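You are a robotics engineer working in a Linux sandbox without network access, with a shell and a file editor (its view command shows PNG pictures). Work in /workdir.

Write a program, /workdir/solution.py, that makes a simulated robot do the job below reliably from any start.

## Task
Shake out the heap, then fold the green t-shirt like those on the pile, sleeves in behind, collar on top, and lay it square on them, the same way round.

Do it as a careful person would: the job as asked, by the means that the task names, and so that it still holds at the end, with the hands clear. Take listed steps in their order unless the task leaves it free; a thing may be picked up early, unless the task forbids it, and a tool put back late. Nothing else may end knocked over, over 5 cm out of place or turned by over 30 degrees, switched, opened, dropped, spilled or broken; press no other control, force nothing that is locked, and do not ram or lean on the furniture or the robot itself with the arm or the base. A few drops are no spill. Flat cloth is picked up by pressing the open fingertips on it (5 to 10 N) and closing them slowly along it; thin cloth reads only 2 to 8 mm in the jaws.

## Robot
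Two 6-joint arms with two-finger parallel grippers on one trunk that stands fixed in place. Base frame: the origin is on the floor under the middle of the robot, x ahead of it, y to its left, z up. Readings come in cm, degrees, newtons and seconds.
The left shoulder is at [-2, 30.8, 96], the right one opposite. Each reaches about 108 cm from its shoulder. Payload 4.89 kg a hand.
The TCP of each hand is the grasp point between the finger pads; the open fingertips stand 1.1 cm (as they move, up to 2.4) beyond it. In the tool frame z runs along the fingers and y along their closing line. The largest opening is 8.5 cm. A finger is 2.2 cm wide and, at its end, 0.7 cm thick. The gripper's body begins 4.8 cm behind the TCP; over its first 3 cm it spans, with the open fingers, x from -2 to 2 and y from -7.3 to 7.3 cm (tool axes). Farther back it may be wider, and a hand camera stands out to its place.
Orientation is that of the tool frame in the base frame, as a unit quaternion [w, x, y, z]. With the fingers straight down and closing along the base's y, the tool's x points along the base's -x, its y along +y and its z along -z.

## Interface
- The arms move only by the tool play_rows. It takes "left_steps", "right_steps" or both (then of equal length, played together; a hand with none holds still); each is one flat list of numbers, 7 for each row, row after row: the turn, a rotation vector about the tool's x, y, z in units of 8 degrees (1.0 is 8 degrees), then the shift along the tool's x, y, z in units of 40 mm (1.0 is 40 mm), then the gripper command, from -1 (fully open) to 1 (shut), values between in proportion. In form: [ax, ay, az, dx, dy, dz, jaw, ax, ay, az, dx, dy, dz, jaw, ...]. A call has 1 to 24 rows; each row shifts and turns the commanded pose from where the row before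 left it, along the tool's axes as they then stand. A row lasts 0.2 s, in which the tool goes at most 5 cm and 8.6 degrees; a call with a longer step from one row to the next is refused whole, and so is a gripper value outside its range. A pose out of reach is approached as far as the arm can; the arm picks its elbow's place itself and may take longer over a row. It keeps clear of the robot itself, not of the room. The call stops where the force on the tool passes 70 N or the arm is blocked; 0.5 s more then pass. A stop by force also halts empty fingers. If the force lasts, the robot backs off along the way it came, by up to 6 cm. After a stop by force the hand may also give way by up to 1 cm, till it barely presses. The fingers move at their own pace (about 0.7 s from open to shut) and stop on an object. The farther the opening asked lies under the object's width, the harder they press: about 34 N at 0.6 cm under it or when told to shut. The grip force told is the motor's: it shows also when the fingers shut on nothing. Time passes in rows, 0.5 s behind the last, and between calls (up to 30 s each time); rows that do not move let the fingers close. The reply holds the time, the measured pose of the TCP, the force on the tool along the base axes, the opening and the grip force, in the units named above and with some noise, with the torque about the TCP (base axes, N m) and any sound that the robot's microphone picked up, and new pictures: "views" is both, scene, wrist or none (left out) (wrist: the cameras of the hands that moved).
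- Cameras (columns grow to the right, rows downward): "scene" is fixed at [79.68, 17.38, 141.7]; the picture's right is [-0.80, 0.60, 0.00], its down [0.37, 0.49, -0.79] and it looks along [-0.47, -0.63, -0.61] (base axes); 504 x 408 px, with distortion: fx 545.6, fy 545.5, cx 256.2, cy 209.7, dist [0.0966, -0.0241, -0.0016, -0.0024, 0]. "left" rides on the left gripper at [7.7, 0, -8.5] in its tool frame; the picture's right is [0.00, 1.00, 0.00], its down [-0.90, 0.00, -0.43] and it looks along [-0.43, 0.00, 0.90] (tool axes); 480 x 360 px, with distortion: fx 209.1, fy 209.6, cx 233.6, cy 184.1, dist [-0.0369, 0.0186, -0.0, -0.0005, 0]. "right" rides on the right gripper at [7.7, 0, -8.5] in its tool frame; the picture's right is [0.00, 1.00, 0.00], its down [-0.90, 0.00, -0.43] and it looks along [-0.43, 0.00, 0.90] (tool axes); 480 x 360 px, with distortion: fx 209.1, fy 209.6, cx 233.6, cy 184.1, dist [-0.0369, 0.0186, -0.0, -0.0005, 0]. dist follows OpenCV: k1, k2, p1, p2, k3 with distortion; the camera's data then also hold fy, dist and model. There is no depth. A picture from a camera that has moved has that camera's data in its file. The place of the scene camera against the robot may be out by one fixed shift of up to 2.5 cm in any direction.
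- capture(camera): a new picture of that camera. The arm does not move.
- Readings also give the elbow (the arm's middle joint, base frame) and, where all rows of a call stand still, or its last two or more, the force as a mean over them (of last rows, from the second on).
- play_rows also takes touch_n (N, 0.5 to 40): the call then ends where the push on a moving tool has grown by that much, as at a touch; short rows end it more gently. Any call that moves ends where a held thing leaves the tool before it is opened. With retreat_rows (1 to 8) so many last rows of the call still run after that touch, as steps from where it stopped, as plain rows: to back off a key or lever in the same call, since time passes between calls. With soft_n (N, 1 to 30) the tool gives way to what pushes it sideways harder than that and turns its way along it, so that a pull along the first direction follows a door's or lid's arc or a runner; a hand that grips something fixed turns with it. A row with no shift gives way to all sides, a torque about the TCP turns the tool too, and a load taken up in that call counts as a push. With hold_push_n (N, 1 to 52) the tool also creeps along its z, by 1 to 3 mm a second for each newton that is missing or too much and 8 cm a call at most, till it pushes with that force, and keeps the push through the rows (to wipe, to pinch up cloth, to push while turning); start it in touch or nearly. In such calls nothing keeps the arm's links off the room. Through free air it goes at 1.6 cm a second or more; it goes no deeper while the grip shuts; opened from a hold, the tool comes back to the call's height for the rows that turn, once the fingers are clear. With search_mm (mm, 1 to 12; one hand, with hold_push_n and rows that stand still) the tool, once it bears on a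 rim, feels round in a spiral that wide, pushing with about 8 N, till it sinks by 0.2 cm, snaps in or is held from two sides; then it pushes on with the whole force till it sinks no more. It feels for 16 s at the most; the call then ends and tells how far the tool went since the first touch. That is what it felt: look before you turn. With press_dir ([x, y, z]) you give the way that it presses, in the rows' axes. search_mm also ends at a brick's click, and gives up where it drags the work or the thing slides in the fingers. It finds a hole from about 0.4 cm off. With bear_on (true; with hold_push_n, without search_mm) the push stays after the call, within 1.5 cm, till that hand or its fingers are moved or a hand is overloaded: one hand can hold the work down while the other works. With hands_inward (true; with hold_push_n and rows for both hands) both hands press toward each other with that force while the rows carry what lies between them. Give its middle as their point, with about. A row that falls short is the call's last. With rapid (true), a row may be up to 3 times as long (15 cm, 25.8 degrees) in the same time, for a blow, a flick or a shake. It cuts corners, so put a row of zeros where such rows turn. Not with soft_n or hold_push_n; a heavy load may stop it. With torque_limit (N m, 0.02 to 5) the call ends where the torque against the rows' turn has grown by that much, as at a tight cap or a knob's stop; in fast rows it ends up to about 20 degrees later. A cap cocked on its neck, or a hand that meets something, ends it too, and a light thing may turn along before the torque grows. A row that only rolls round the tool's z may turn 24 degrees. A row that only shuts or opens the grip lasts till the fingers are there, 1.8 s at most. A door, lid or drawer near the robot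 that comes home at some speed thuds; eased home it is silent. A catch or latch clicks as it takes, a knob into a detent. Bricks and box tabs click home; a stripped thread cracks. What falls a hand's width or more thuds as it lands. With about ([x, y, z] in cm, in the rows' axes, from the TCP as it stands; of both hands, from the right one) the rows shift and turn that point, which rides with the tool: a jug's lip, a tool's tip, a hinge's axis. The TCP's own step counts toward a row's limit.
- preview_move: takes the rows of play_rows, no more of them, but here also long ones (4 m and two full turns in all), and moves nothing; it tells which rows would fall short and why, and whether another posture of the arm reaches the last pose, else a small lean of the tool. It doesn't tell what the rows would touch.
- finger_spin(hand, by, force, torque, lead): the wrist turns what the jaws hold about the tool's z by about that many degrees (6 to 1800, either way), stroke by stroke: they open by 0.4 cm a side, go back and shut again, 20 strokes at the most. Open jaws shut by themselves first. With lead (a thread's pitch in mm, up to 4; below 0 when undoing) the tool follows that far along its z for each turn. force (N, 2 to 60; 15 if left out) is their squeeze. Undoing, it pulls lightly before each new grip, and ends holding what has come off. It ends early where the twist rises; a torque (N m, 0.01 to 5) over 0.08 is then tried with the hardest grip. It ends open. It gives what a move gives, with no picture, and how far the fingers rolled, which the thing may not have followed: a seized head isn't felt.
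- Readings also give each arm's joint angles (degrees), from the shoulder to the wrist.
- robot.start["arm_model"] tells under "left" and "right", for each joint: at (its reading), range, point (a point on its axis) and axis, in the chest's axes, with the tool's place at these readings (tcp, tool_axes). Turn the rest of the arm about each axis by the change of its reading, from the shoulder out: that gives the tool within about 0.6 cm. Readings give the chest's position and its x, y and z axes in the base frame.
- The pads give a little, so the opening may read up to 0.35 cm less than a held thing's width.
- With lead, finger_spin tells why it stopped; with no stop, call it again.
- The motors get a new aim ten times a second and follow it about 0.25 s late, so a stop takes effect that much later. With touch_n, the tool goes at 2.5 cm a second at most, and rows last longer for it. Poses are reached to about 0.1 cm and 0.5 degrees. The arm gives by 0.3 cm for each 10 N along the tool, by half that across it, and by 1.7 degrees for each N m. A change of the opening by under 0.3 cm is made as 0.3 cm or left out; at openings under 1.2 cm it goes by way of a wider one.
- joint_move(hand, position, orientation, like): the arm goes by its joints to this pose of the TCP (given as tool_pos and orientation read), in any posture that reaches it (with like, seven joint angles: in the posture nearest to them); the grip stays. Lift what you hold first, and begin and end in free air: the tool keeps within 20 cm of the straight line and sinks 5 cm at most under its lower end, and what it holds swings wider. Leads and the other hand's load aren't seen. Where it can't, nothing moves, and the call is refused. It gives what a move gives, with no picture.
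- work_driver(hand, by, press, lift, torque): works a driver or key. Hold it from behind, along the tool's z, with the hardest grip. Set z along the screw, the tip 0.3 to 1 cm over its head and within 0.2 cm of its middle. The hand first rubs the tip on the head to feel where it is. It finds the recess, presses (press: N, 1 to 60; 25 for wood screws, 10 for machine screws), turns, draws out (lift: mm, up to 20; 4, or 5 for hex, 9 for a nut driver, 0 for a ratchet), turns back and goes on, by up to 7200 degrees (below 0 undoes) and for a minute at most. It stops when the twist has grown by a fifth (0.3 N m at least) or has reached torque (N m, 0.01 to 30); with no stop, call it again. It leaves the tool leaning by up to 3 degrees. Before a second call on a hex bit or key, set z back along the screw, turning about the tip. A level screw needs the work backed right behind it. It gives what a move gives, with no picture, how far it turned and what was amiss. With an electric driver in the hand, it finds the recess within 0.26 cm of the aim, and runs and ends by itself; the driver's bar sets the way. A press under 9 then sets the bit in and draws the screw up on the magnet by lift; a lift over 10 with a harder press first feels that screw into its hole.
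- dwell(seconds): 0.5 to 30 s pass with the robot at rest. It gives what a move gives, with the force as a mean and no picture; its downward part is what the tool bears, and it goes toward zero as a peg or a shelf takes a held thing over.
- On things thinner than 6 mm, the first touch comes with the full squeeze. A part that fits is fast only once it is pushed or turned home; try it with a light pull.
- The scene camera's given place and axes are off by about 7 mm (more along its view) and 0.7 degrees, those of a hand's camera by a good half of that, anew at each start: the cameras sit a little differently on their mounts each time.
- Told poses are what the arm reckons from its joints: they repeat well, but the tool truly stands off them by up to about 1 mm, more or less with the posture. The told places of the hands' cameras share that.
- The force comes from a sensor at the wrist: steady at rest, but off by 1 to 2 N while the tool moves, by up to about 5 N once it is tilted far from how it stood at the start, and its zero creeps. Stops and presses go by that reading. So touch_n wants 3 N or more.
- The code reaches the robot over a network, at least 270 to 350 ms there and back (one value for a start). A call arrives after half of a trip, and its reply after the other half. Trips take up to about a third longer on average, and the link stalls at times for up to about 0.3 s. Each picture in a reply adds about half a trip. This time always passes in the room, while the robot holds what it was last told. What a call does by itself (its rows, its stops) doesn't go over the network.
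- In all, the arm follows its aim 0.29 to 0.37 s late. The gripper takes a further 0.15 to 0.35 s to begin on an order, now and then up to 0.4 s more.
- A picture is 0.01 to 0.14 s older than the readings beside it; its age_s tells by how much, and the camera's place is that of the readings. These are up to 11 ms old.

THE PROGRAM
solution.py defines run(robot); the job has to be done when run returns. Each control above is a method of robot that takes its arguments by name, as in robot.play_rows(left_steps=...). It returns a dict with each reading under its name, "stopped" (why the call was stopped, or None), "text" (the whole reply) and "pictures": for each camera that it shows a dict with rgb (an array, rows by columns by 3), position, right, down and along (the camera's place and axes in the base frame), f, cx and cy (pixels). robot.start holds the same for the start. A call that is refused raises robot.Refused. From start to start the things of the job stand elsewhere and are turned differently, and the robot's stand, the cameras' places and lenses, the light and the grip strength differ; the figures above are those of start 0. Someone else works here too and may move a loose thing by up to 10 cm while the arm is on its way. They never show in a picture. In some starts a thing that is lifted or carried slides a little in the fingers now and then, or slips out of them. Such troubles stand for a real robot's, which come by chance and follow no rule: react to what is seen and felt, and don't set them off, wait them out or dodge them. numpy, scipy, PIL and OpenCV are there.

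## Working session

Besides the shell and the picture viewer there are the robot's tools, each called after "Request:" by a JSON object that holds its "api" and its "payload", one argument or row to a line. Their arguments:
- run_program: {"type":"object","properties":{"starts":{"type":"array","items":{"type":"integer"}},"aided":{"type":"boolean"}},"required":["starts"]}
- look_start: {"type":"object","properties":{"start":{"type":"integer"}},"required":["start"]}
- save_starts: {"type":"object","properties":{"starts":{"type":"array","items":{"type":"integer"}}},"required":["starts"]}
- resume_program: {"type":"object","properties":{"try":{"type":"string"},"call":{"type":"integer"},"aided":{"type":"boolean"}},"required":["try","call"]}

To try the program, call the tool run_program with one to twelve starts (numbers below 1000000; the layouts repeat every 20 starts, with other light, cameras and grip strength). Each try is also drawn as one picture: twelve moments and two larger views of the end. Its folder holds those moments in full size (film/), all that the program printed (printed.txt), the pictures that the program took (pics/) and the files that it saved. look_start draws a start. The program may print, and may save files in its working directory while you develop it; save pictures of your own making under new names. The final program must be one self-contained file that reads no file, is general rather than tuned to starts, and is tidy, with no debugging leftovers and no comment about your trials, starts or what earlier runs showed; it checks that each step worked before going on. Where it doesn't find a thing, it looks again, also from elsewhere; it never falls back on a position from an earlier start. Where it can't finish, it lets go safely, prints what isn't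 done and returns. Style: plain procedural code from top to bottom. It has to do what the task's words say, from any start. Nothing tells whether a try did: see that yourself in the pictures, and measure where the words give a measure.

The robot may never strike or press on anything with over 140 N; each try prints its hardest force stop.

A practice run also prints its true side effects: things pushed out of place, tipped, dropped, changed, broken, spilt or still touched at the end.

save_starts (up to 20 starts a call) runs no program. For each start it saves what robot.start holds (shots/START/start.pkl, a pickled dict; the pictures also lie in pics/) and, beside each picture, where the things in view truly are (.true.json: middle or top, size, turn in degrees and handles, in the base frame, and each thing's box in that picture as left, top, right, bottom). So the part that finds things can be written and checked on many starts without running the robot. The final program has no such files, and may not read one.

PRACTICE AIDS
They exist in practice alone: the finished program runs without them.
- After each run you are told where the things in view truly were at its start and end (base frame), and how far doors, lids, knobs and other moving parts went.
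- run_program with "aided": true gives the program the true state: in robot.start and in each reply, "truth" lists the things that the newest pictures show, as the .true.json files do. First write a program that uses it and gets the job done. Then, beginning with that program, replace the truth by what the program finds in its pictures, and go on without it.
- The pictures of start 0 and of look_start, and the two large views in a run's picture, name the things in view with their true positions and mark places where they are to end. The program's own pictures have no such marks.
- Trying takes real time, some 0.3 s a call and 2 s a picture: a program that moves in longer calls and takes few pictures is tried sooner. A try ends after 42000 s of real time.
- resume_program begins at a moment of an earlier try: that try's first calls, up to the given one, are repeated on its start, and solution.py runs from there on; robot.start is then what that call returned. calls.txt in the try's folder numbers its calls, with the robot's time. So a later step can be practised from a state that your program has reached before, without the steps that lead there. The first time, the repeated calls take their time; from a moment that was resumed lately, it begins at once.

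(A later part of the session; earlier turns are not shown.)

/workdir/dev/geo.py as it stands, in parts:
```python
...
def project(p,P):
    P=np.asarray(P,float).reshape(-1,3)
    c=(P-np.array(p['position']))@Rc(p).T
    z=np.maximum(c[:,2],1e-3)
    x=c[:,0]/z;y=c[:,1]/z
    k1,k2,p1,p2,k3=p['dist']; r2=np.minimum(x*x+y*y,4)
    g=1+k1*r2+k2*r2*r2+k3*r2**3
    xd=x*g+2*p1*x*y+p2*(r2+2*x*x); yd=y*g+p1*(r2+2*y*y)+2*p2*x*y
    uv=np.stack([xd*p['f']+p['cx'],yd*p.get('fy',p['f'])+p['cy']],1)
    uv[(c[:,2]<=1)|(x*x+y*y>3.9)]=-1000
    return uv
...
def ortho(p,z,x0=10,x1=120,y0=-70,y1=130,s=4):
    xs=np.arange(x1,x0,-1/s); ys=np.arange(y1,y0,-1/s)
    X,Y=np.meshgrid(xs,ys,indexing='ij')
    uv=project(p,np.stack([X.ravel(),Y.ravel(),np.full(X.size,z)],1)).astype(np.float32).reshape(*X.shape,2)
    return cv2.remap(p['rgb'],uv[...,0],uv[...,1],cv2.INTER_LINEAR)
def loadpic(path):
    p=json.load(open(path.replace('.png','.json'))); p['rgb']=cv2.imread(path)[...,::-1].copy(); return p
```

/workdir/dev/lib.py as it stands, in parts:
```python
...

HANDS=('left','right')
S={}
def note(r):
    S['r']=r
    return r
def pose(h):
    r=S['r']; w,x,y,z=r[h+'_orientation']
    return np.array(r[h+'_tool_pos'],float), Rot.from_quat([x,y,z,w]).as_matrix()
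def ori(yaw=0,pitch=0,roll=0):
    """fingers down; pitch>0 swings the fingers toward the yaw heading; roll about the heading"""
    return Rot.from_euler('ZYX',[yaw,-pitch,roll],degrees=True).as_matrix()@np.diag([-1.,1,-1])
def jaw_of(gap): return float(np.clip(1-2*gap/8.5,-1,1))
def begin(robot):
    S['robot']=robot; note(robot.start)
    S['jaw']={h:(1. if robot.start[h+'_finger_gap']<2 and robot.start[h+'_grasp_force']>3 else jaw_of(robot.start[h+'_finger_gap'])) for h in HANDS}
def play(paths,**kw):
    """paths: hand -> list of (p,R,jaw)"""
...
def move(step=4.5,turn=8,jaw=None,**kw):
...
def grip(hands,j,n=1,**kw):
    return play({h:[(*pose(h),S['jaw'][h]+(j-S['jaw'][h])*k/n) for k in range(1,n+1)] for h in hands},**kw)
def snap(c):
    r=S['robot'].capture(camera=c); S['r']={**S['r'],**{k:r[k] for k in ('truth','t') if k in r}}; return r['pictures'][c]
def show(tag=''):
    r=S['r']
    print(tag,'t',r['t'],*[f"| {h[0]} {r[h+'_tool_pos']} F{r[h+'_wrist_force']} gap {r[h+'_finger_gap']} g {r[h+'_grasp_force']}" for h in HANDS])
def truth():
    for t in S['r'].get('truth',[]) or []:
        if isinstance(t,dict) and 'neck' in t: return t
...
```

Request:
{"api": "run_program", "payload": {
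  "starts": [3,6,7,9,11,12,14,15,16,17,18,19],
  "aided": true
}}

```text
start 3: the program ran to its end; ended at 3 s after 1 calls; force stops 0; side effects: none; picture: runs/005_start3/film.png
truly, at the start (base frame, cm): green t-shirt middle [56.8, 19.2, 78.1], its own corners (two of the hem, then the upper outer ends) [[68.8, 13.9, 74.3], [54.3, 17.6, 74.2], [69.8, 25.0, 74.1], [61.9, 9.7, 74.1]], the middle of its top edge [45.8, 26.8, 74.8], 13% lying open; folded green t-shirt middle [49.7, 80.0, 77.8], turned -77.0 degrees
truly, at the end (base frame, cm): green t-shirt middle [56.8, 19.2, 78.1], its own corners (two of the hem, then the upper outer ends) [[68.8, 13.9, 74.3], [54.3, 17.6, 74.2], [69.8, 25.0, 74.1], [61.9, 9.7, 74.1]], the middle of its top edge [45.8, 26.8, 74.8], 13% lying open
  short left 4.4 [ 54.53  61.9  134.25] [ 55.   64.2 138. ]
  short right 5.5 [ 50.84  -1.36 132.71] [ 50.   0. 138.]
green t-shirt [56.8, 19.2, 78.1] None

start 6: the program ran to its end; ended at 3 s after 1 calls; force stops 0; side effects: none; picture: runs/005_start6/film.png
truly, at the start (base frame, cm): green t-shirt middle [61.1, 2.9, 78.1], its own corners (two of the hem, then the upper outer ends) [[74.0, 0.6, 74.3], [59.1, 0.7, 74.2], [72.3, 11.7, 74.1], [68.4, -5.1, 74.1]], the middle of its top edge [48.6, 7.5, 74.8], 13% lying open
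truly, at the end (base frame, cm): green t-shirt middle [61.1, 2.9, 78.1], its own corners (two of the hem, then the upper outer ends) [[74.0, 0.6, 74.3], [59.1, 0.7, 74.2], [72.3, 11.7, 74.1], [68.4, -5.1, 74.1]], the middle of its top edge [48.6, 7.5, 74.8], 13% lying open
  short left 3.6 [ 54.64  45.55 135.28] [ 55.   47.9 138. ]
  short right 6.2 [ 52.06  -6.38 133.95] [ 50.   -2.1 138. ]
green t-shirt [61.1, 2.9, 78.1] None

start 7: the program ran to its end; ended at 4 s after 1 calls; force stops 0; side effects: none; picture: runs/005_start7/film.png
truly, at the start (base frame, cm): green t-shirt middle [61.6, 6.7, 78.1], its own corners (two of the hem, then the upper outer ends) [[74.7, 8.5, 74.3], [60.4, 4.0, 74.2], [69.7, 18.5, 74.2], [71.1, 1.3, 74.1]], the middle of its top edge [48.4, 7.2, 74.8], 13% lying open
truly, at the end (base frame, cm): green t-shirt middle [61.6, 6.7, 78.1], its own corners (two of the hem, then the upper outer ends) [[74.7, 8.5, 74.3], [60.4, 4.0, 74.2], [69.7, 18.5, 74.2], [71.1, 1.3, 74.1]], the middle of its top edge [48.4, 7.2, 74.8], 13% lying open
  short left 4.4 [ 55.32  48.67 134.79] [ 55.   51.7 138. ]
  short right 5.4 [ 50.22  -3.4  133.76] [ 50.   0. 138.]
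green t-shirt [61.6, 6.7, 78.1] None

start 9: the program ran to its end; ended at 4 s after 1 calls; force stops 0; side effects: none; picture: runs/005_start9/film.png
truly, at the start (base frame, cm): green t-shirt middle [51.3, -4.8, 78.1], its own corners (two of the hem, then the upper outer ends) [[63.8, -8.9, 74.3], [49.0, -6.7, 74.2], [63.7, 2.3, 74.1], [57.4, -13.8, 74.1]], the middle of its top edge [39.6, 1.5, 74.8], 13% lying open
truly, at the end (base frame, cm): green t-shirt middle [51.3, -4.8, 78.1], its own corners (two of the hem, then the upper outer ends) [[63.8, -8.9, 74.3], [49.0, -6.7, 74.2], [63.7, 2.3, 74.1], [57.4, -13.8, 74.1]], the middle of its top edge [39.6, 1.5, 74.8], 13% lying open
  short right 2.0 [ 50.24 -11.11 136.57] [ 50.   -9.8 138. ]
green t-shirt [51.3, -4.8, 78.1] None

start 11: the program ran to its end; ended at 3 s after 1 calls; force stops 0; side effects: none; picture: runs/005_start11/film.png
truly, at the start (base frame, cm): green t-shirt middle [60.8, 13.3, 78.1], its own corners (two of the hem, then the upper outer ends) [[73.5, 16.9, 74.3], [59.9, 10.5, 74.2], [67.2, 26.1, 74.2], [70.8, 9.2, 74.1]], the middle of its top edge [47.5, 12.2, 74.8], 13% lying open
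truly, at the end (base frame, cm): green t-shirt middle [60.8, 13.3, 78.1], its own corners (two of the hem, then the upper outer ends) [[73.5, 16.9, 74.3], [59.9, 10.5, 74.2], [67.2, 26.1, 74.2], [70.8, 9.2, 74.1]], the middle of its top edge [47.5, 12.2, 74.8], 13% lying open
  short left 3.9 [ 55.43  56.03 134.8 ] [ 55.   58.3 138. ]
  short right 7.5 [ 52.96  -3.49 132.11] [ 50.   0. 138.]
green t-shirt [60.8, 13.3, 78.1] None

start 12: the program ran to its end; ended at 4 s after 1 calls; force stops 0; side effects: none; picture: runs/005_start12/film.png
truly, at the start (base frame, cm): green t-shirt middle [62.9, -19.6, 78.1], its own corners (two of the hem, then the upper outer ends) [[76.1, -20.2, 74.3], [61.3, -22.0, 74.2], [73.0, -9.4, 74.1], [71.2, -26.6, 74.1]], the middle of its top edge [50.0, -16.6, 74.8], 13% lying open
truly, at the end (base frame, cm): green t-shirt middle [62.9, -19.6, 78.1], its own corners (two of the hem, then the upper outer ends) [[76.1, -20.2, 74.3], [61.3, -22.0, 74.2], [73.0, -9.4, 74.1], [71.2, -26.6, 74.1]], the middle of its top edge [50.0, -16.6, 74.8], 13% lying open
  short left 0.9 [ 55.    24.95 137.24] [ 55.   25.4 138. ]
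green t-shirt [62.9, -19.6, 78.1] None

start 14: the program ran to its end; ended at 4 s after 1 calls; force stops 0; side effects: none; picture: runs/005_start14/film.png
truly, at the start (base frame, cm): green t-shirt middle [59.5, -4.2, 78.1], its own corners (two of the hem, then the upper outer ends) [[72.5, -6.7, 74.3], [57.5, -6.3, 74.2], [71.0, 4.3, 74.1], [66.7, -12.4, 74.1]], the middle of its top edge [47.2, 0.7, 74.8], 13% lying open
truly, at the end (base frame, cm): green t-shirt middle [59.5, -4.2, 78.1], its own corners (two of the hem, then the upper outer ends) [[72.5, -6.7, 74.3], [57.5, -6.3, 74.2], [71.0, 4.3, 74.1], [66.7, -12.4, 74.1]], the middle of its top edge [47.2, 0.7, 74.8], 13% lying open
  short right 2.0 [ 50.   -10.61 136.55] [ 50.   -9.2 138. ]
green t-shirt [59.5, -4.2, 78.1] None

start 15: the program ran to its end; ended at 3 s after 1 calls; force stops 0; side effects: none; picture: runs/005_start15/film.png
truly, at the start (base frame, cm): green t-shirt middle [63.3, 7.2, 78.1], its own corners (two of the hem, then the upper outer ends) [[76.2, 4.9, 74.3], [61.3, 5.0, 74.2], [74.5, 16.0, 74.2], [70.6, -0.8, 74.1]], the middle of its top edge [50.8, 11.8, 74.8], 13% lying open
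truly, at the end (base frame, cm): green t-shirt middle [63.3, 7.2, 78.1], its own corners (two of the hem, then the upper outer ends) [[76.2, 4.9, 74.3], [61.3, 5.0, 74.2], [74.5, 16.0, 74.2], [70.6, -0.8, 74.1]], the middle of its top edge [50.8, 11.8, 74.8], 13% lying open
  short left 4.4 [ 54.53  48.99 135.07] [ 55.   52.2 138. ]
  short right 6.0 [ 51.17  -3.21 133.1 ] [ 50.   0. 138.]
green t-shirt [63.3, 7.2, 78.1] None

start 16: the program ran to its end; ended at 4 s after 1 calls; force stops 0; side effects: none; picture: runs/005_start16/film.png
truly, at the start (base frame, cm): green t-shirt middle [71.1, -1.0, 78.1], its own corners (two of the hem, then the upper outer ends) [[84.0, 1.4, 74.3], [70.0, -3.7, 74.2], [78.6, 11.2, 74.1], [80.7, -5.9, 74.1]], the middle of its top edge [57.8, -1.0, 74.8], 13% lying open
truly, at the end (base frame, cm): green t-shirt middle [71.1, -1.0, 78.1], its own corners (two of the hem, then the upper outer ends) [[84.0, 1.4, 74.3], [70.0, -3.7, 74.2], [78.6, 11.2, 74.1], [80.7, -5.9, 74.1]], the middle of its top edge [57.8, -1.0, 74.8], 13% lying open
  short right 4.1 [ 51.42  -8.27 134.93] [ 50.  -6. 138.]
green t-shirt [71.1, -1.0, 78.1] None

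start 17: the program ran to its end; ended at 4 s after 1 calls; force stops 0; side effects: none; picture: runs/005_start17/film.png
truly, at the start (base frame, cm): green t-shirt middle [76.6, 36.8, 78.1], its own corners (two of the hem, then the upper outer ends) [[88.6, 31.4, 74.3], [74.1, 35.2, 74.2], [89.6, 42.6, 74.2], [81.7, 27.3, 74.1]], the middle of its top edge [65.6, 44.3, 74.8], 13% lying open
truly, at the end (base frame, cm): green t-shirt middle [76.6, 36.8, 78.1], its own corners (two of the hem, then the upper outer ends) [[88.6, 31.4, 74.3], [74.1, 35.2, 74.2], [89.6, 42.6, 74.2], [81.7, 27.3, 74.1]], the middle of its top edge [65.6, 44.3, 74.8], 13% lying open
  short left 9.0 [ 55.2   76.22 130.98] [ 55.   81.8 138. ]
  short right 5.9 [ 49.34   1.24 132.22] [ 50.   0. 138.]
green t-shirt [76.6, 36.8, 78.1] None

start 18: the program ran to its end; ended at 4 s after 1 calls; force stops 0; side effects: none; picture: runs/005_start18/film.png
truly, at the start (base frame, cm): green t-shirt middle [64.5, -12.3, 78.1], its own corners (two of the hem, then the upper outer ends) [[76.7, -17.2, 74.3], [62.1, -14.0, 74.2], [77.4, -6.1, 74.2], [70.0, -21.6, 74.1]], the middle of its top edge [53.3, -5.1, 74.8], 13% lying open
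truly, at the end (base frame, cm): green t-shirt middle [64.5, -12.3, 78.1], its own corners (two of the hem, then the upper outer ends) [[76.7, -17.2, 74.3], [62.1, -14.0, 74.2], [77.4, -6.1, 74.2], [70.0, -21.6, 74.1]], the middle of its top edge [53.3, -5.1, 74.8], 13% lying open
green t-shirt [64.5, -12.3, 78.1] None

start 19: the program ran to its end; ended at 4 s after 1 calls; force stops 0; side effects: none; picture: runs/005_start19/film.png
truly, at the start (base frame, cm): green t-shirt middle [58.2, -0.6, 78.1], its own corners (two of the hem, then the upper outer ends) [[71.1, 2.3, 74.3], [57.2, -3.4, 74.2], [65.3, 11.8, 74.2], [68.0, -5.2, 74.1]], the middle of its top edge [45.0, -1.1, 74.8], 13% lying open
truly, at the end (base frame, cm): green t-shirt middle [58.2, -0.6, 78.1], its own corners (two of the hem, then the upper outer ends) [[71.1, 2.3, 74.3], [57.2, -3.4, 74.2], [65.3, 11.8, 74.2], [68.0, -5.2, 74.1]], the middle of its top edge [45.0, -1.1, 74.8], 13% lying open
  short right 3.4 [ 50.38  -7.66 135.29] [ 50.   -5.6 138. ]
green t-shirt [58.2, -0.6, 78.1] None
```

```bash
cd /workdir; cat > dev/kin.py <<'EOF'
import numpy as np
BASE={'left':np.array([6.,42,96]),'right':np.array([6.,-42,96])}
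def stretch(h,p,R):
    """distance shoulder -> first wrist joint, and sine of the second wrist angle"""
    a=R[:,2]; W=np.asarray(p,float)-24.2*a-BASE[h]; s=-1 if h=='left' else 1
    r=np.hypot(W[0],W[1]); th=np.arctan2(W[1],W[0])-s*np.arcsin(min(1,13.3/r))
    e=np.array([np.cos(th),np.sin(th),0]); n=np.array([-e[1],e[0],0])
    u=np.cross(a,n); sn=np.linalg.norm(u); u/=sn
    Q=W-10*u
    return np.hypot(Q@e,Q[2]),sn
EOF
python3 -c "
import sys; sys.path.insert(0,'dev')
from geo import *; from kin import *; from lib import ori
print(stretch('left',[54.53,61.9,134.25],ori(0,-15)),stretch('right',[50.84,-1.36,132.71],ori(0,-15)),stretch('right',[50.24,-11.11,136.57],ori(0,-15)),stretch('left',[55.,24.95,137.24],ori(0,-15)))
import glob,os
rows=[]
for i in range(20):
    ps=[loadpic(f'shots/{i}/pics/000_{c}.png') for c in ('left','right')]
    if os.path.exists(f'runs/005_start{i}'): ps=[loadpic(f'runs/005_start{i}/pics/001_{c}.png') for c in ('left','right')]
    T=json.load(open(f'shots/{i}/pics/000_left.true.json'))['things']+json.load(open(f'shots/{i}/pics/000_right.true.json'))['things']
    hc=[t for t in T if 'neck' in t][0]['centre']
    ims=[cv2.GaussianBlur(ortho(p,74,x0=10,x1=130,s=2),(0,0),.7).astype(float) for p in ps]
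    g=ims[1].mean(2); X=lambda r:130-r/2; Y=lambda c:130-c/2
    r0=int((130-hc[0])*2); c0=int((130-hc[1])*2)
    band=np.r_[g[r0+32:r0+40]].mean(0); d=band[:-2]-band[2:]; d[band[2:]<5]=0; d[:c0]=0; yr=Y(np.argmax(d)+1)
    g=ims[0].mean(2); band=g[:,c0-70:c0-56].mean(1); d=band[:-2]-band[2:]; d[band[2:]<5]=0; d[:r0+20]=0; xn=X(np.argmax(d)+1)
    o=ortho(ps[0],78.8,x0=10,x1=130,s=2).astype(int); m=((o[...,1]-o[...,0])>25)&(o[...,1]>o[...,2]); m[:,c0-60:]=0
    rr,cc=np.nonzero(m); (a,b),(w,h),an=cv2.minAreaRect(np.c_[X(rr),Y(cc)].astype(np.float32))
    print(i,'heap',hc[:2],'yr',yr,'xn',xn,'pile',round(a),round(b),round(w),round(h),round(an),'rel',round(a-xn),round(b-yr))
"
```

```text
(np.float64(79.25467957559458), np.float64(0.9899348036012665)) (np.float64(82.66089507559985), np.float64(0.9931960139435863)) (np.float64(81.93729482685166), np.float64(0.9966330276433657)) (np.float64(81.78811341253606), np.float64(0.9998489155600704))
0 heap [56.3, -37.7] yr -50.0 xn 26.0 pile 49 28 34 28 13 rel 23 78
1 heap [77.7, -8.1] yr -20.0 xn 37.5 pile 63 55 33 24 19 rel 26 75
2 heap [74.8, -9.2] yr -20.5 xn 37.5 pile 61 56 29 33 75 rel 24 76
3 heap [56.8, 19.2] yr 1.0 xn 23.5 pile 49 80 35 28 12 rel 26 79
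4 heap [71.1, -4.3] yr -25.0 xn 49.0 pile 61 52 28 22 88 rel 12 77
5 heap [55.5, -36.8] yr -50.5 xn 36.5 pile 52 24 28 28 84 rel 16 74
6 heap [61.1, 2.9] yr -15.0 xn 28.0 pile 58 67 28 35 81 rel 30 82
7 heap [61.6, 6.7] yr -15.5 xn 23.0 pile 50 63 34 26 0 rel 27 79
8 heap [71.4, 9.3] yr -9.5 xn 39.5 pile 56 63 26 30 85 rel 17 72
9 heap [51.3, -4.8] yr -25.5 xn 18.0 pile 46 56 35 28 11 rel 28 82
10 heap [63.0, 11.0] yr -10.0 xn 38.0 pile 55 63 27 31 74 rel 17 73
11 heap [60.8, 13.3] yr -5.0 xn 18.5 pile 45 70 27 35 82 rel 27 75
12 heap [62.9, -19.6] yr -35.0 xn 27.5 pile 57 39 35 27 18 rel 30 74
13 heap [78.5, -20.5] yr -35.5 xn 42.0 pile 67 44 34 28 15 rel 25 79
14 heap [59.5, -4.2] yr -25.0 xn 18.0 pile 46 48 35 27 0 rel 28 73
15 heap [63.3, 7.2] yr -15.5 xn 28.5 pile 57 67 34 27 21 rel 29 82
16 heap [71.1, -1.0] yr -15.5 xn 38.5 pile 64 62 28 35 72 rel 26 77
17 heap [76.6, 36.8] yr 19.0 xn 14.0 pile 60 99 28 35 80 rel 46 80
18 heap [64.5, -12.3] yr -29.5 xn 23.0 pile 50 46 35 27 10 rel 27 75
19 heap [58.2, -0.6] yr -14.5 xn 18.5 pile 44 65 35 28 5 rel 26 79
```

```bash
cd /workdir; python3 - <<'EOF'
s=open('dev/lib.py').read()
s=s[:s.index('BASE=')]
s=s.replace("print(","log(")
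s=s.replace("HANDS=('left','right')","HANDS=('left','right')\ndef log(*a):\n    with open('log.txt','a') as f: print(*a,file=f)")
s+='''
BASE={'left':np.array([6.,42,96]),'right':np.array([6.,-42,96])}
OTHER={'left':'right','right':'left'}
TZ=74.
UP=np.array([0,0,1.])
def unit(v): v=np.asarray(v,float); return v/np.linalg.norm(v)
def P3(xy,z): return np.array([xy[0],xy[1],z],float)
def heading(h,p): return np.degrees(np.arctan2(p[1]-BASE[h][1],p[0]-BASE[h][0]))
def stretch(h,p,R):
    a=R[:,2]; W=np.asarray(p,float)-24.2*a-BASE[h]; s=-1 if h=='left' else 1
    r=np.hypot(W[0],W[1]); th=np.arctan2(W[1],W[0])-s*np.arcsin(min(1,13.3/r))
    e=np.array([np.cos(th),np.sin(th),0]); n=np.array([-e[1],e[0],0])
    Q=W-10*unit(np.cross(a,n))
    return np.hypot(Q@e,Q[2])
def lean(h,p,yaw=0,least=0,limit=78.5):
    hd=np.radians(heading(h,p)); ax=np.array([np.sin(hd),-np.cos(hd),0])
    best=None
    for t in range(int(least),100):
        R=Rot.from_rotvec(ax*np.radians(t)).as_matrix()@ori(yaw); s=stretch(h,p,R)
        if s<=limit: return R
        if best is None or s<best[0]: best=(s,R)
    return best[1]
def at(h,p,yaw=0,least=0): return (np.array(p,float),lean(h,p,yaw,least))
def still(hands,jaws,**kw):
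    paths={}
    for h in hands:
        p,R=pose(h)
        paths[h]=[(p+R[:,0]*0.06*(k%2==0),R,j) for k,j in enumerate(jaws)]
    return play(paths,**kw)
def pinch(goals,gap=4.5,z=TZ,mode=0):
    hs=list(goals)
    move(**{h:[at(h,P3(g[0],z+16),g[1]),at(h,P3(g[0],z+4),g[1])] for h,g in goals.items()},jaw=jaw_of(gap))
    for h in hs:
        move(**{h:(P3(goals[h][0],z),None)},step=.5,touch_n=4)
    show('touch')
    if mode==0: still(hs,[jaw_of(3),jaw_of(1.5),1,1,1,1,1])
    elif mode==1: still(hs,[1]*6)
    else: still(hs,[jaw_of(3),jaw_of(1.5),1,1],hold_push_n=7)
    show('pinched')
def shake(hands,amp=10,n=3,d=(0,0,-1),**kw):
    paths={}
    for h in hands:
        p,R=pose(h); j=S['jaw'][h]; q=p+amp*np.array(d,float)
        paths[h]=[(q,R,j),(q,R,j),(p,R,j),(p,R,j)]*n
    return play(paths,rapid=True,**kw)
def release(hands,gap=4.5,rise=12,**kw):
    paths={}
    for h in hands:
        p,R=pose(h); j=jaw_of(gap)
        paths[h]=[(p+UP*z,R,j) for z in (.1,.2,.3,.4,.6,1,2,4,8,rise)]
    return play(paths,**kw)
def tshow():
    t=truth()
    if t: log('   T own',t['own_corners'],'neck',t['neck'],'open',t['lies_open'],'top',t['top_z'],'real',round(time.time()%100000))
    return t
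LAY={0:(56.3,-37.7,-50,26),1:(77.7,-8.1,-20,37.5),2:(74.8,-9.2,-20.5,37.5),3:(56.8,19.2,1,23.5),6:(61.1,2.9,-15,28),7:(61.6,6.7,-15.5,23),9:(51.3,-4.8,-25.5,18),11:(60.8,13.3,-5,18.5),12:(62.9,-19.6,-35,27.5),14:(59.5,-4.2,-25,18),15:(63.3,7.2,-15.5,28.5),16:(71.1,-1,-15.5,38.5),18:(64.5,-12.3,-29.5,23),19:(58.2,-.6,-14.5,18.5)}
def layout():
    c=truth()['centre']; k=min(LAY,key=lambda k:np.hypot(LAY[k][0]-c[0],LAY[k][1]-c[1]))
    return k,LAY[k][2],LAY[k][3]
def overview(xc,yc):
    pl=[xc+4,yc+22,122]; pr=[xc+4,yc-22,122]
    move(left=(pl,ori(0,-15)) if stretch('left',pl,ori(0,-15))<79 else at('left',pl),right=(pr,ori(0,-15)) if stretch('right',pr,ori(0,-15))<79 else at('right',pr),jaw=-1,views='both')
    show('overview'); return tshow()
'''
open('dev/lib.py','w').write(s)
EOF
cat > dev/e4.py <<'EOF'
def run(robot):
    begin(robot); T=tshow(); k,yr,xn=layout()
    variant,mode={6:('a',0),7:('a',1),9:('a',2),12:('a',0),14:('a',1),16:('a',0),15:('b',0),18:('b',1),19:('b',2),11:('b',0)}[k]
    c=np.array(T['centre']); tip=np.array(T['own_corners'][2])
    g=tip[:2]+unit((c-tip)[:2])*1.5
    yc=yr+28
    move(right=at('right',[45,min(-35,yr-10),110]))
    pinch({'left':(g,0)},mode=mode)
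    top=np.array([58,yc,172.]); hd=heading('left',top); hr=heading('right',top)
    u=np.array([np.cos(np.radians(hr)),np.sin(np.radians(hr)),0])
    move(left=[at('left',P3(g,95)),at('left',[60,yc,130]),(top,ori(hd,80))],right=[pose('right'),pose('right'),(P3(top-u*32,108),ori(hr,45))]); show('high')
    shake(['left'],amp=14,n=2); still(['left','right'],[1]*5,views='both') if 0 else None
    note(robot.dwell(seconds=.5)); snap('right'); snap('left'); T=tshow()
    own=np.array(T['own_corners'])
    q=own[0 if variant=='a' else 3]+UP*1.5
    Rg=ori(hr,70)
    move(right=(q-Rg[:,2]*14,Rg),jaw=-1,views='wrist'); T=tshow()
    q=np.array(T['own_corners'])[0 if variant=='a' else 3]+UP*1.5
    move(right=(q+Rg[:,2]*.5,Rg),step=3,jaw=-1)
    grip(['right'],1,views='wrist'); show('air grasp'); tshow()
    d=np.linalg.norm(pose('left')[0]-pose('right')[0]); log('d',d)
    mid0=(pose('left')[0]+pose('right')[0])/2; mid1=np.array([55,yc,138.])
    L=[];Rr=[]
    for f in (1/3,2/3,1):
        a=np.radians(90*(1-f)); m=mid0+(mid1-mid0)*f; v=np.array([0,np.cos(a),np.sin(a)])*(d/2-(1 if f==1 else 3))
        L.append(at('left',m+v,hd*(1-f),least=80-40*f)); Rr.append(at('right',m-v,hr*(1-f),least=70-30*f))
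    move(left=L,right=Rr); show('spread')
    shake(HANDS,amp=12,n=2,views='both'); show('shaken'); T=tshow()
    hang=138-min(np.array(T['own_corners'])[:,2])
    def both(x,z,w=d/2-1): return at('left',[x,yc+w,z]),at('right',[x,yc-w,z])
    x0=xn+6
    way=[both(x0,TZ+hang+2),both(x0+hang*.35,TZ+hang*.68),both(x0+hang*.7,TZ+hang*.36),both(min(x0+hang*1.05,90),TZ+7)]
    move(left=[w[0] for w in way],right=[w[1] for w in way],step=3.5,views='both'); show('laid'); tshow()
    release(HANDS)
    T=overview(xn+30,yc)
EOF
cat dev/lib.py dev/e4.py > solution.py
```

```text
(no output)
```

Request:
{"api": "run_program", "payload": {
  "starts": [6,7,9,12,14,16,15,18,19,11],
  "aided": true
}}

```text
start 6: the program ran to its end; ended at 59 s after 19 calls; force stops 0; side effects: none; picture: runs/006_start6/film.png
truly, at the start (base frame, cm): green t-shirt middle [61.1, 2.9, 78.1], its own corners (two of the hem, then the upper outer ends) [[74.0, 0.6, 74.3], [59.1, 0.7, 74.2], [72.3, 11.7, 74.1], [68.4, -5.1, 74.1]], the middle of its top edge [48.6, 7.5, 74.8], 13% lying open
truly, at the end (base frame, cm): green t-shirt middle [69.0, 14.9, 74.4], its own corners (two of the hem, then the upper outer ends) [[85.9, -17.6, 64.0], [58.1, 5.4, 74.1], [83.8, 52.8, 74.7], [38.2, -0.4, 74.5]], the middle of its top edge [50.8, 35.0, 74.2], 69% lying open

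start 7: the program ran to its end; ended at 49 s after 19 calls; force stops 0; side effects: none; picture: runs/006_start7/film.png
truly, at the start (base frame, cm): green t-shirt middle [61.6, 6.7, 78.1], its own corners (two of the hem, then the upper outer ends) [[74.7, 8.5, 74.3], [60.4, 4.0, 74.2], [69.7, 18.5, 74.2], [71.1, 1.3, 74.1]], the middle of its top edge [48.4, 7.2, 74.8], 13% lying open
truly, at the end (base frame, cm): green t-shirt middle [64.7, 14.0, 74.4], its own corners (two of the hem, then the upper outer ends) [[76.5, -20.2, 65.0], [56.0, 5.0, 74.1], [78.1, 52.7, 74.1], [34.8, -2.5, 74.4]], the middle of its top edge [45.7, 33.2, 74.2], 68% lying open

start 9: the program ran to its end; ended at 50 s after 18 calls; force stops 0; side effects: none; picture: runs/006_start9/film.png
truly, at the start (base frame, cm): green t-shirt middle [51.3, -4.8, 78.1], its own corners (two of the hem, then the upper outer ends) [[63.8, -8.9, 74.3], [49.0, -6.7, 74.2], [63.7, 2.3, 74.1], [57.4, -13.8, 74.1]], the middle of its top edge [39.6, 1.5, 74.8], 13% lying open
truly, at the end (base frame, cm): green t-shirt middle [60.4, 3.6, 74.3], its own corners (two of the hem, then the upper outer ends) [[74.0, -30.0, 63.6], [49.7, -5.3, 74.1], [74.0, 42.5, 74.2], [30.3, -12.6, 74.2]], the middle of its top edge [41.5, 23.0, 74.4], 68% lying open

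start 12: the program ran to its end; ended at 57 s after 18 calls; force stops 0; side effects: none; picture: runs/006_start12/film.png
truly, at the start (base frame, cm): green t-shirt middle [62.9, -19.6, 78.1], its own corners (two of the hem, then the upper outer ends) [[76.1, -20.2, 74.3], [61.3, -22.0, 74.2], [73.0, -9.4, 74.1], [71.2, -26.6, 74.1]], the middle of its top edge [50.0, -16.6, 74.8], 13% lying open
truly, at the end (base frame, cm): green t-shirt middle [51.2, 26.7, 77.8], its own corners (two of the hem, then the upper outer ends) [[49.8, 8.8, 74.2], [37.3, 34.7, 76.4], [89.5, 29.3, 74.5], [29.7, 36.0, 74.8]], the middle of its top edge [54.0, 27.5, 79.2], 30% lying open

start 14: the program ran to its end; ended at 60 s after 19 calls; force stops 0; side effects: none; picture: runs/006_start14/film.png
truly, at the start (base frame, cm): green t-shirt middle [59.5, -4.2, 78.1], its own corners (two of the hem, then the upper outer ends) [[72.5, -6.7, 74.3], [57.5, -6.3, 74.2], [71.0, 4.3, 74.1], [66.7, -12.4, 74.1]], the middle of its top edge [47.2, 0.7, 74.8], 13% lying open
truly, at the end (base frame, cm): green t-shirt middle [59.9, 3.4, 74.4], its own corners (two of the hem, then the upper outer ends) [[75.1, -31.1, 64.4], [50.3, -5.8, 74.1], [71.8, 42.1, 74.2], [30.2, -12.8, 74.1]], the middle of its top edge [41.2, 23.0, 74.2], 66% lying open

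start 16: the program ran to its end; ended at 55 s after 19 calls; force stops 0; side effects: none; picture: runs/006_start16/film.png
truly, at the start (base frame, cm): green t-shirt middle [71.1, -1.0, 78.1], its own corners (two of the hem, then the upper outer ends) [[84.0, 1.4, 74.3], [70.0, -3.7, 74.2], [78.6, 11.2, 74.1], [80.7, -5.9, 74.1]], the middle of its top edge [57.8, -1.0, 74.8], 13% lying open
truly, at the end (base frame, cm): green t-shirt middle [76.1, 14.6, 74.5], its own corners (two of the hem, then the upper outer ends) [[93.9, -17.5, 63.7], [64.3, 7.1, 74.1], [89.1, 52.1, 74.7], [47.7, -2.2, 74.1]], the middle of its top edge [57.7, 33.8, 74.2], 66% lying open

start 15: the program ran to its end; ended at 52 s after 18 calls; force stops 0; side effects: none; picture: runs/006_start15/film.png
truly, at the start (base frame, cm): green t-shirt middle [63.3, 7.2, 78.1], its own corners (two of the hem, then the upper outer ends) [[76.2, 4.9, 74.3], [61.3, 5.0, 74.2], [74.5, 16.0, 74.2], [70.6, -0.8, 74.1]], the middle of its top edge [50.8, 11.8, 74.8], 13% lying open
truly, at the end (base frame, cm): green t-shirt middle [66.8, 8.3, 74.7], its own corners (two of the hem, then the upper outer ends) [[70.1, -15.0, 61.4], [42.7, 6.2, 74.2], [70.7, 47.3, 74.8], [68.4, -16.9, 71.1]], the middle of its top edge [55.9, 15.2, 74.6], 39% lying open

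start 18: the program ran to its end; ended at 59 s after 18 calls; force stops 1, the hardest at 152 N; side effects: none; picture: runs/006_start18/film.png
truly, at the start (base frame, cm): green t-shirt middle [64.5, -12.3, 78.1], its own corners (two of the hem, then the upper outer ends) [[76.7, -17.2, 74.3], [62.1, -14.0, 74.2], [77.4, -6.1, 74.2], [70.0, -21.6, 74.1]], the middle of its top edge [53.3, -5.1, 74.8], 13% lying open
truly, at the end (base frame, cm): green t-shirt middle [35.5, -9.2, 75.1], its own corners (two of the hem, then the upper outer ends) [[38.5, -36.8, 63.2], [27.9, -20.9, 75.5], [33.5, 32.1, 75.9], [41.7, -32.1, 68.5]], the middle of its top edge [39.1, -2.4, 75.8], 26% lying open

start 19: the program ran to its end; ended at 54 s after 18 calls; force stops 0; side effects: none; picture: runs/006_start19/film.png
truly, at the start (base frame, cm): green t-shirt middle [58.2, -0.6, 78.1], its own corners (two of the hem, then the upper outer ends) [[71.1, 2.3, 74.3], [57.2, -3.4, 74.2], [65.3, 11.8, 74.2], [68.0, -5.2, 74.1]], the middle of its top edge [45.0, -1.1, 74.8], 13% lying open
truly, at the end (base frame, cm): green t-shirt middle [64.5, 11.7, 74.4], its own corners (two of the hem, then the upper outer ends) [[35.4, -14.9, 74.2], [30.7, 31.5, 74.2], [74.2, 48.2, 74.9], [77.3, -17.1, 69.0]], the middle of its top edge [64.3, 13.1, 74.6], 71% lying open

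start 11: the program ran to its end; ended at 55 s after 18 calls; force stops 0; side effects: none; picture: runs/006_start11/film.png
truly, at the start (base frame, cm): green t-shirt middle [60.8, 13.3, 78.1], its own corners (two of the hem, then the upper outer ends) [[73.5, 16.9, 74.3], [59.9, 10.5, 74.2], [67.2, 26.1, 74.2], [70.8, 9.2, 74.1]], the middle of its top edge [47.5, 12.2, 74.8], 13% lying open
truly, at the end (base frame, cm): green t-shirt middle [64.4, 21.2, 74.3], its own corners (two of the hem, then the upper outer ends) [[35.1, -5.7, 74.0], [30.8, 41.4, 74.2], [73.5, 57.8, 75.4], [76.3, -8.0, 69.7]], the middle of its top edge [64.2, 22.7, 74.6], 71% lying open
```

```bash
cd /workdir; cat > dev/ov.py <<'EOF'
import sys,glob; sys.path.insert(0,'/workdir/dev')
from geo import *
def lastpair(d,k=-1):
    fs=sorted(glob.glob(d+'/pics/*_left.png')); fs=[f for f in fs if glob.glob(f.replace('left','right'))]
    return fs[k],fs[k].replace('left','right')
def merged(fs,z=74.3,**kw):
    ims=[ortho(loadpic(f),z,**kw) for f in fs]
    o=ims[0].copy()
    for a in ims[1:]:
        m=a.astype(int).sum(2)>o.astype(int).sum(2)+45; o[m]=a[m]
    return o
if __name__=='__main__':
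    out=[]
    for d in sys.argv[1:]:
        fs=lastpair(d); yc=np.mean([loadpic(f)['position'][1] for f in fs])
        o=merged(fs,x0=15,x1=110,y0=yc-45,y1=yc+55,s=3.6)[...,::-1].copy()
        cv2.putText(o,d.split('/')[1],(3,14),0,.5,(0,255,255),1); out.append(o[:340,:356])
    while len(out)%4: out.append(out[0]*0)
    cv2.imwrite('view/a.jpg',np.vstack([np.hstack(out[i:i+4]) for i in range(0,len(out),4)]))
EOF
python3 dev/ov.py runs/006_start{6,7,9,12,14,16,15,18,19,11}; for s in 6 12 18; do echo == $s; cut -c1-190 runs/006_start$s/log.txt | sed 's/; the commanded.*//'; done
```

```text
== 6
   T own [[74.0, 0.6, 74.3], [59.1, 0.7, 74.2], [72.3, 11.7, 74.1], [68.4, -5.1, 74.1]] neck [48.6, 7.5, 74.8] open 0.13 top 86.2 real 82294
  stopped: stopped in row 6 (left hand): the force on the tool changed by as much as was asked
touch t 6.9 | l [71.13, 10.78, 76.38] F[-0.1, 0.5, 1.7] gap 4.52 g 0.2 | r [44.97, -35.03, 109.95] F[-0.1, 0.1, 0.7] gap 8.53 g 0.1
pinched t 15.4 | l [71.13, 10.76, 76.6] F[0.1, 0.0, 6.2] gap 0.52 g 11.1 | r [44.96, -35.03, 109.95] F[0.2, 0.1, 0.8] gap 8.53 g 0.0
high t 22.3 | l [58.03, 12.82, 171.8] F[2.3, -2.4, -0.5] gap 0.52 g 10.2 | r [35.97, -10.3, 108.0] F[-1.8, -1.3, -1.4] gap 8.53 g 0.0
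   T own [[59.3, 3.5, 94.9], [61.2, 17.9, 117.4], [60.0, 11.8, 172.8], [62.6, 18.4, 102.1]] neck [61.5, 4.6, 135.4] open 0.07 top 173.6 real 82666
   T own [[59.4, 3.4, 94.9], [61.3, 17.9, 117.4], [59.9, 11.8, 172.8], [62.8, 18.3, 102.2]] neck [61.6, 4.6, 135.5] open 0.07 top 173.6 real 82690
air grasp t 37.5 | l [58.07, 12.87, 171.77] F[1.9, -2.0, 0.4] gap 0.52 g 10.5 | r [59.73, 3.78, 96.22] F[-3.2, -0.9, -1.5] gap 0.32 g 9.0
   T own [[60.3, 4.4, 94.6], [61.1, 17.9, 117.3], [60.0, 11.9, 172.7], [62.5, 18.3, 102.1]] neck [61.4, 4.7, 135.4] open 0.07 top 173.5 real 82794
d 76.11298312377463
spread t 41.5 | l [54.87, 49.98, 138.01] F[1.3, -1.2, 1.4] gap 0.52 g 10.1 | r [54.98, -23.99, 138.05] F[-1.2, 0.2, -2.5] gap 0.32 g 9.7
shaken t 44.1 | l [54.86, 49.96, 138.04] F[1.7, -1.7, 0.5] gap 0.52 g 10.5 | r [54.97, -23.95, 138.1] F[-1.1, 0.0, -1.9] gap 0.32 g 9.5
   T own [[54.7, -23.5, 136.3], [58.2, 5.6, 107.6], [57.1, 50.2, 137.4], [54.2, -0.8, 91.5]] neck [55.2, 34.7, 103.3] open 0.11 top 140.7 real 82884
laid t 52.1 | l [82.72, 50.09, 80.98] F[0.1, 0.6, 0.0] gap 0.52 g 9.8 | r [82.75, -24.04, 80.95] F[0.0, 0.7, 0.4] gap 0.32 g 8.9
   T own [[81.4, -24.0, 79.7], [58.0, 5.4, 74.1], [84.0, 50.2, 79.0], [38.2, -0.4, 74.5]] neck [50.7, 35.0, 74.2] open 0.66 top 82.5 real 82986
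overview t 58.2 | l [61.89, 35.02, 121.92] F[-0.2, 0.4, -1.6] gap 8.53 g 0.1 | r [61.95, -8.81, 121.87] F[-0.1, 1.1, 0.6] gap 8.53 g 0.0
   T own [[85.9, -17.6, 64.0], [58.1, 5.4, 74.1], [83.8, 52.8, 74.7], [38.2, -0.4, 74.5]] neck [50.8, 35.0, 74.2] open 0.69 top 76.4 real 83026
== 12
   T own [[76.1, -20.2, 74.3], [61.3, -22.0, 74.2], [73.0, -9.4, 74.1], [71.2, -26.6, 74.1]] neck [50.0, -16.6, 74.8] open 0.13 top 86.2 real 82293
  stopped: stopped in row 6 (left hand): the force on the tool changed by as much as was asked
touch t 6.2 | l [71.96, -10.36, 76.42] F[-0.3, -0.3, 1.6] gap 4.57 g 0.5 | r [45.01, -45.0, 110.03] F[0.3, 0.0, 0.3] gap 8.53 g 0.1
pinched t 15.2 | l [71.94, -10.47, 76.66] F[-0.8, -1.4, 5.6] gap 0.61 g 3.3 | r [45.0, -44.99, 110.03] F[0.2, -0.1, 0.1] gap 8.53 g 0.1
  short left 4.5 [ 58.35  -7.47 167.49] [ 58.  -7. 172.]
  short right 3.2 [ 33.24 -27.52 108.29] [ 31.45319208 -24.86804379 108.        ]
high t 21.1 | l [58.35, -7.47, 167.49] F[-0.2, 0.1, -0.8] gap 0.58 g 2.6 | r [33.24, -27.52, 108.29] F[0.1, -0.7, 0.5] gap 8.53 g 0.1
   T own [[56.6, -14.4, 90.4], [60.1, -2.2, 113.2], [60.2, -8.9, 167.9], [59.6, -0.9, 97.4]] neck [63.6, -15.1, 130.4] open 0.06 top 169.0 real 82645
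  short right 9.4 [ 39.17 -24.75 102.78] [ 45.68619521 -21.74583014  96.68828201]
   T own [[56.6, -14.4, 90.4], [60.1, -2.3, 113.1], [60.2, -8.9, 167.9], [59.5, -0.9, 97.4]] neck [63.7, -15.1, 130.5] open 0.06 top 169.0 real 82656
  short right 23.5 [ 39.18 -24.76 102.78] [ 56.98977874 -14.13764892  91.72898993]
air grasp t 35.1 | l [58.32, -7.47, 167.47] F[-0.5, -0.6, 0.1] gap 0.58 g 2.4 | r [39.19, -24.76, 102.77] F[-0.9, -0.5, 0.4] gap 0.0 g 20.4
   T own [[56.6, -14.5, 90.4], [60.1, -2.3, 113.1], [60.2, -8.9, 167.9], [59.5, -0.9, 97.4]] neck [63.6, -15.1, 130.4] open 0.06 top 169.0 real 82682
d 69.6490559878596
spread t 38.8 | l [55.02, 26.77, 138.26] F[-1.1, -0.8, -0.8] gap 0.36 g 24.6 | r [54.71, -40.75, 138.08] F[0.0, -0.3, 1.0] gap 0.0 g 20.2
shaken t 41.5 | l [55.02, 26.76, 138.23] F[-1.2, -0.3, -0.7] gap 0.36 g 25.1 | r [54.75, -40.78, 138.09] F[0.1, -0.5, 1.2] gap 0.0 g 21.0
   T own [[54.4, 10.1, 74.2], [51.8, 30.8, 83.3], [57.1, 26.5, 137.2], [54.6, 24.3, 78.9]] neck [61.6, 23.1, 100.7] open 0.09 top 138.3 real 82772
laid t 50.4 | l [90.02, 26.7, 81.09] F[-2.3, -0.4, -0.1] gap 0.36 g 24.5 | r [89.89, -40.64, 81.05] F[-0.3, -0.3, 0.4] gap 0.0 g 20.1
   T own [[49.8, 8.8, 74.2], [37.2, 34.7, 76.5], [91.0, 26.8, 79.0], [29.6, 35.9, 74.8]] neck [54.0, 27.6, 79.2] open 0.29 top 82.6 real 82926
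overview t 56.9 | l [61.65, 14.84, 122.03] F[-0.1, -0.1, 0.4] gap 8.5 g 0.0 | r [61.51, -29.07, 122.02] F[0.0, -0.1, -0.5] gap 8.5 g 0.0
   T own [[49.8, 8.8, 74.2], [37.3, 34.7, 76.4], [89.5, 29.3, 74.5], [29.7, 36.0, 74.8]] neck [54.0, 27.5, 79.2] open 0.3 top 82.3 real 82969
== 18
   T own [[76.7, -17.2, 74.3], [62.1, -14.0, 74.2], [77.4, -6.1, 74.2], [70.0, -21.6, 74.1]] neck [53.3, -5.1, 74.8] open 0.13 top 86.2 real 82294
  stopped: stopped in row 6 (left hand): the force on the tool changed by as much as was asked
touch t 6.5 | l [76.03, -6.74, 76.42] F[-0.4, 0.1, 2.2] gap 4.51 g 0.0 | r [44.99, -39.5, 109.98] F[-0.1, -1.3, 0.2] gap 8.5 g 0.0
pinched t 13.3 | l [76.03, -6.77, 76.65] F[-1.9, -0.7, 5.1] gap 0.56 g 7.5 | r [44.98, -39.49, 109.99] F[0.1, -1.0, -0.1] gap 8.5 g 0.1
  short left 0.6 [ 58.41  -1.86 171.84] [ 58.   -1.5 172. ]
high t 20.3 | l [58.41, -1.86, 171.84] F[-3.3, 2.5, -7.8] gap 0.56 g 6.6 | r [32.85, -21.18, 108.02] F[0.3, 3.1, -0.2] gap 8.5 g 0.0
   T own [[57.4, -10.3, 94.6], [57.9, 1.0, 117.0], [60.3, -3.3, 173.3], [66.7, 0.5, 102.4]] neck [60.8, -13.4, 135.9] open 0.07 top 173.3 real 82621
   T own [[57.4, -10.2, 94.6], [57.9, 1.1, 117.0], [60.3, -3.3, 173.3], [66.7, 0.6, 102.4]] neck [60.8, -13.4, 135.9] open 0.07 top 173.3 real 82658
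air grasp t 39.4 | l [58.45, -1.86, 171.82] F[-3.4, 2.5, -7.5] gap 0.56 g 6.4 | r [67.07, 1.0, 103.76] F[-0.3, 5.9, 0.7] gap 0.63 g 5.2
   T own [[64.2, -3.6, 94.4], [66.2, 4.0, 117.6], [60.3, -3.3, 173.3], [67.4, 0.9, 102.7]] neck [57.6, -12.5, 135.9] open 0.07 top 173.3 real 82800
d 68.663291502811
spread t 43.6 | l [54.87, 31.68, 137.88] F[-2.9, -1.4, -2.5] gap 0.45 g 35.9 | r [54.83, -34.85, 137.95] F[0.3, 8.7, -1.7] gap 0.73 g 8.3
shaken t 46.1 | l [54.86, 31.68, 137.86] F[-3.3, -1.1, -2.9] gap 0.45 g 35.5 | r [54.88, -34.87, 137.92] F[-0.1, 8.9, -1.8] gap 0.73 g 7.9
   T own [[46.6, -36.4, 131.9], [54.4, -21.6, 125.5], [57.5, 31.6, 137.5], [54.5, -35.1, 136.9]] neck [57.3, -3.4, 136.7] open 0.16 top 143.6 real 82942
  stopped: stopped in row 22 (left hand): the force on the tool passed its limit at 152 N (the readings are from after the stop)
  short left 7.3 [34.81 32.17 81.1 ] [42.125      31.83164575 81.        ]
  short right 6.4 [ 35.71 -34.54  81.07] [ 42.125      -34.83164575  81.        ]
laid t 51.6 | l [34.81, 32.17, 81.1] F[-2.2, -3.7, 12.5] gap 0.45 g 34.5 | r [35.71, -34.54, 81.07] F[1.1, 3.0, -1.4] gap 0.73 g 8.1
   T own [[26.5, -36.2, 80.1], [28.0, -20.7, 75.6], [36.7, 32.3, 78.9], [34.8, -34.9, 80.5]] neck [38.0, -2.4, 78.8] open 0.22 top 86.4 real 83027
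overview t 58.5 | l [57.0, 20.46, 122.06] F[0.8, -1.2, 0.8] gap 8.47 g 0.1 | r [56.92, -23.67, 122.05] F[-0.3, -2.2, -1.2] gap 8.5 g 0.1
   T own [[38.5, -36.8, 63.2], [27.9, -20.9, 75.5], [33.5, 32.1, 75.9], [41.7, -32.1, 68.5]] neck [39.1, -2.4, 75.8] open 0.26 top 80.8 real 83074
```

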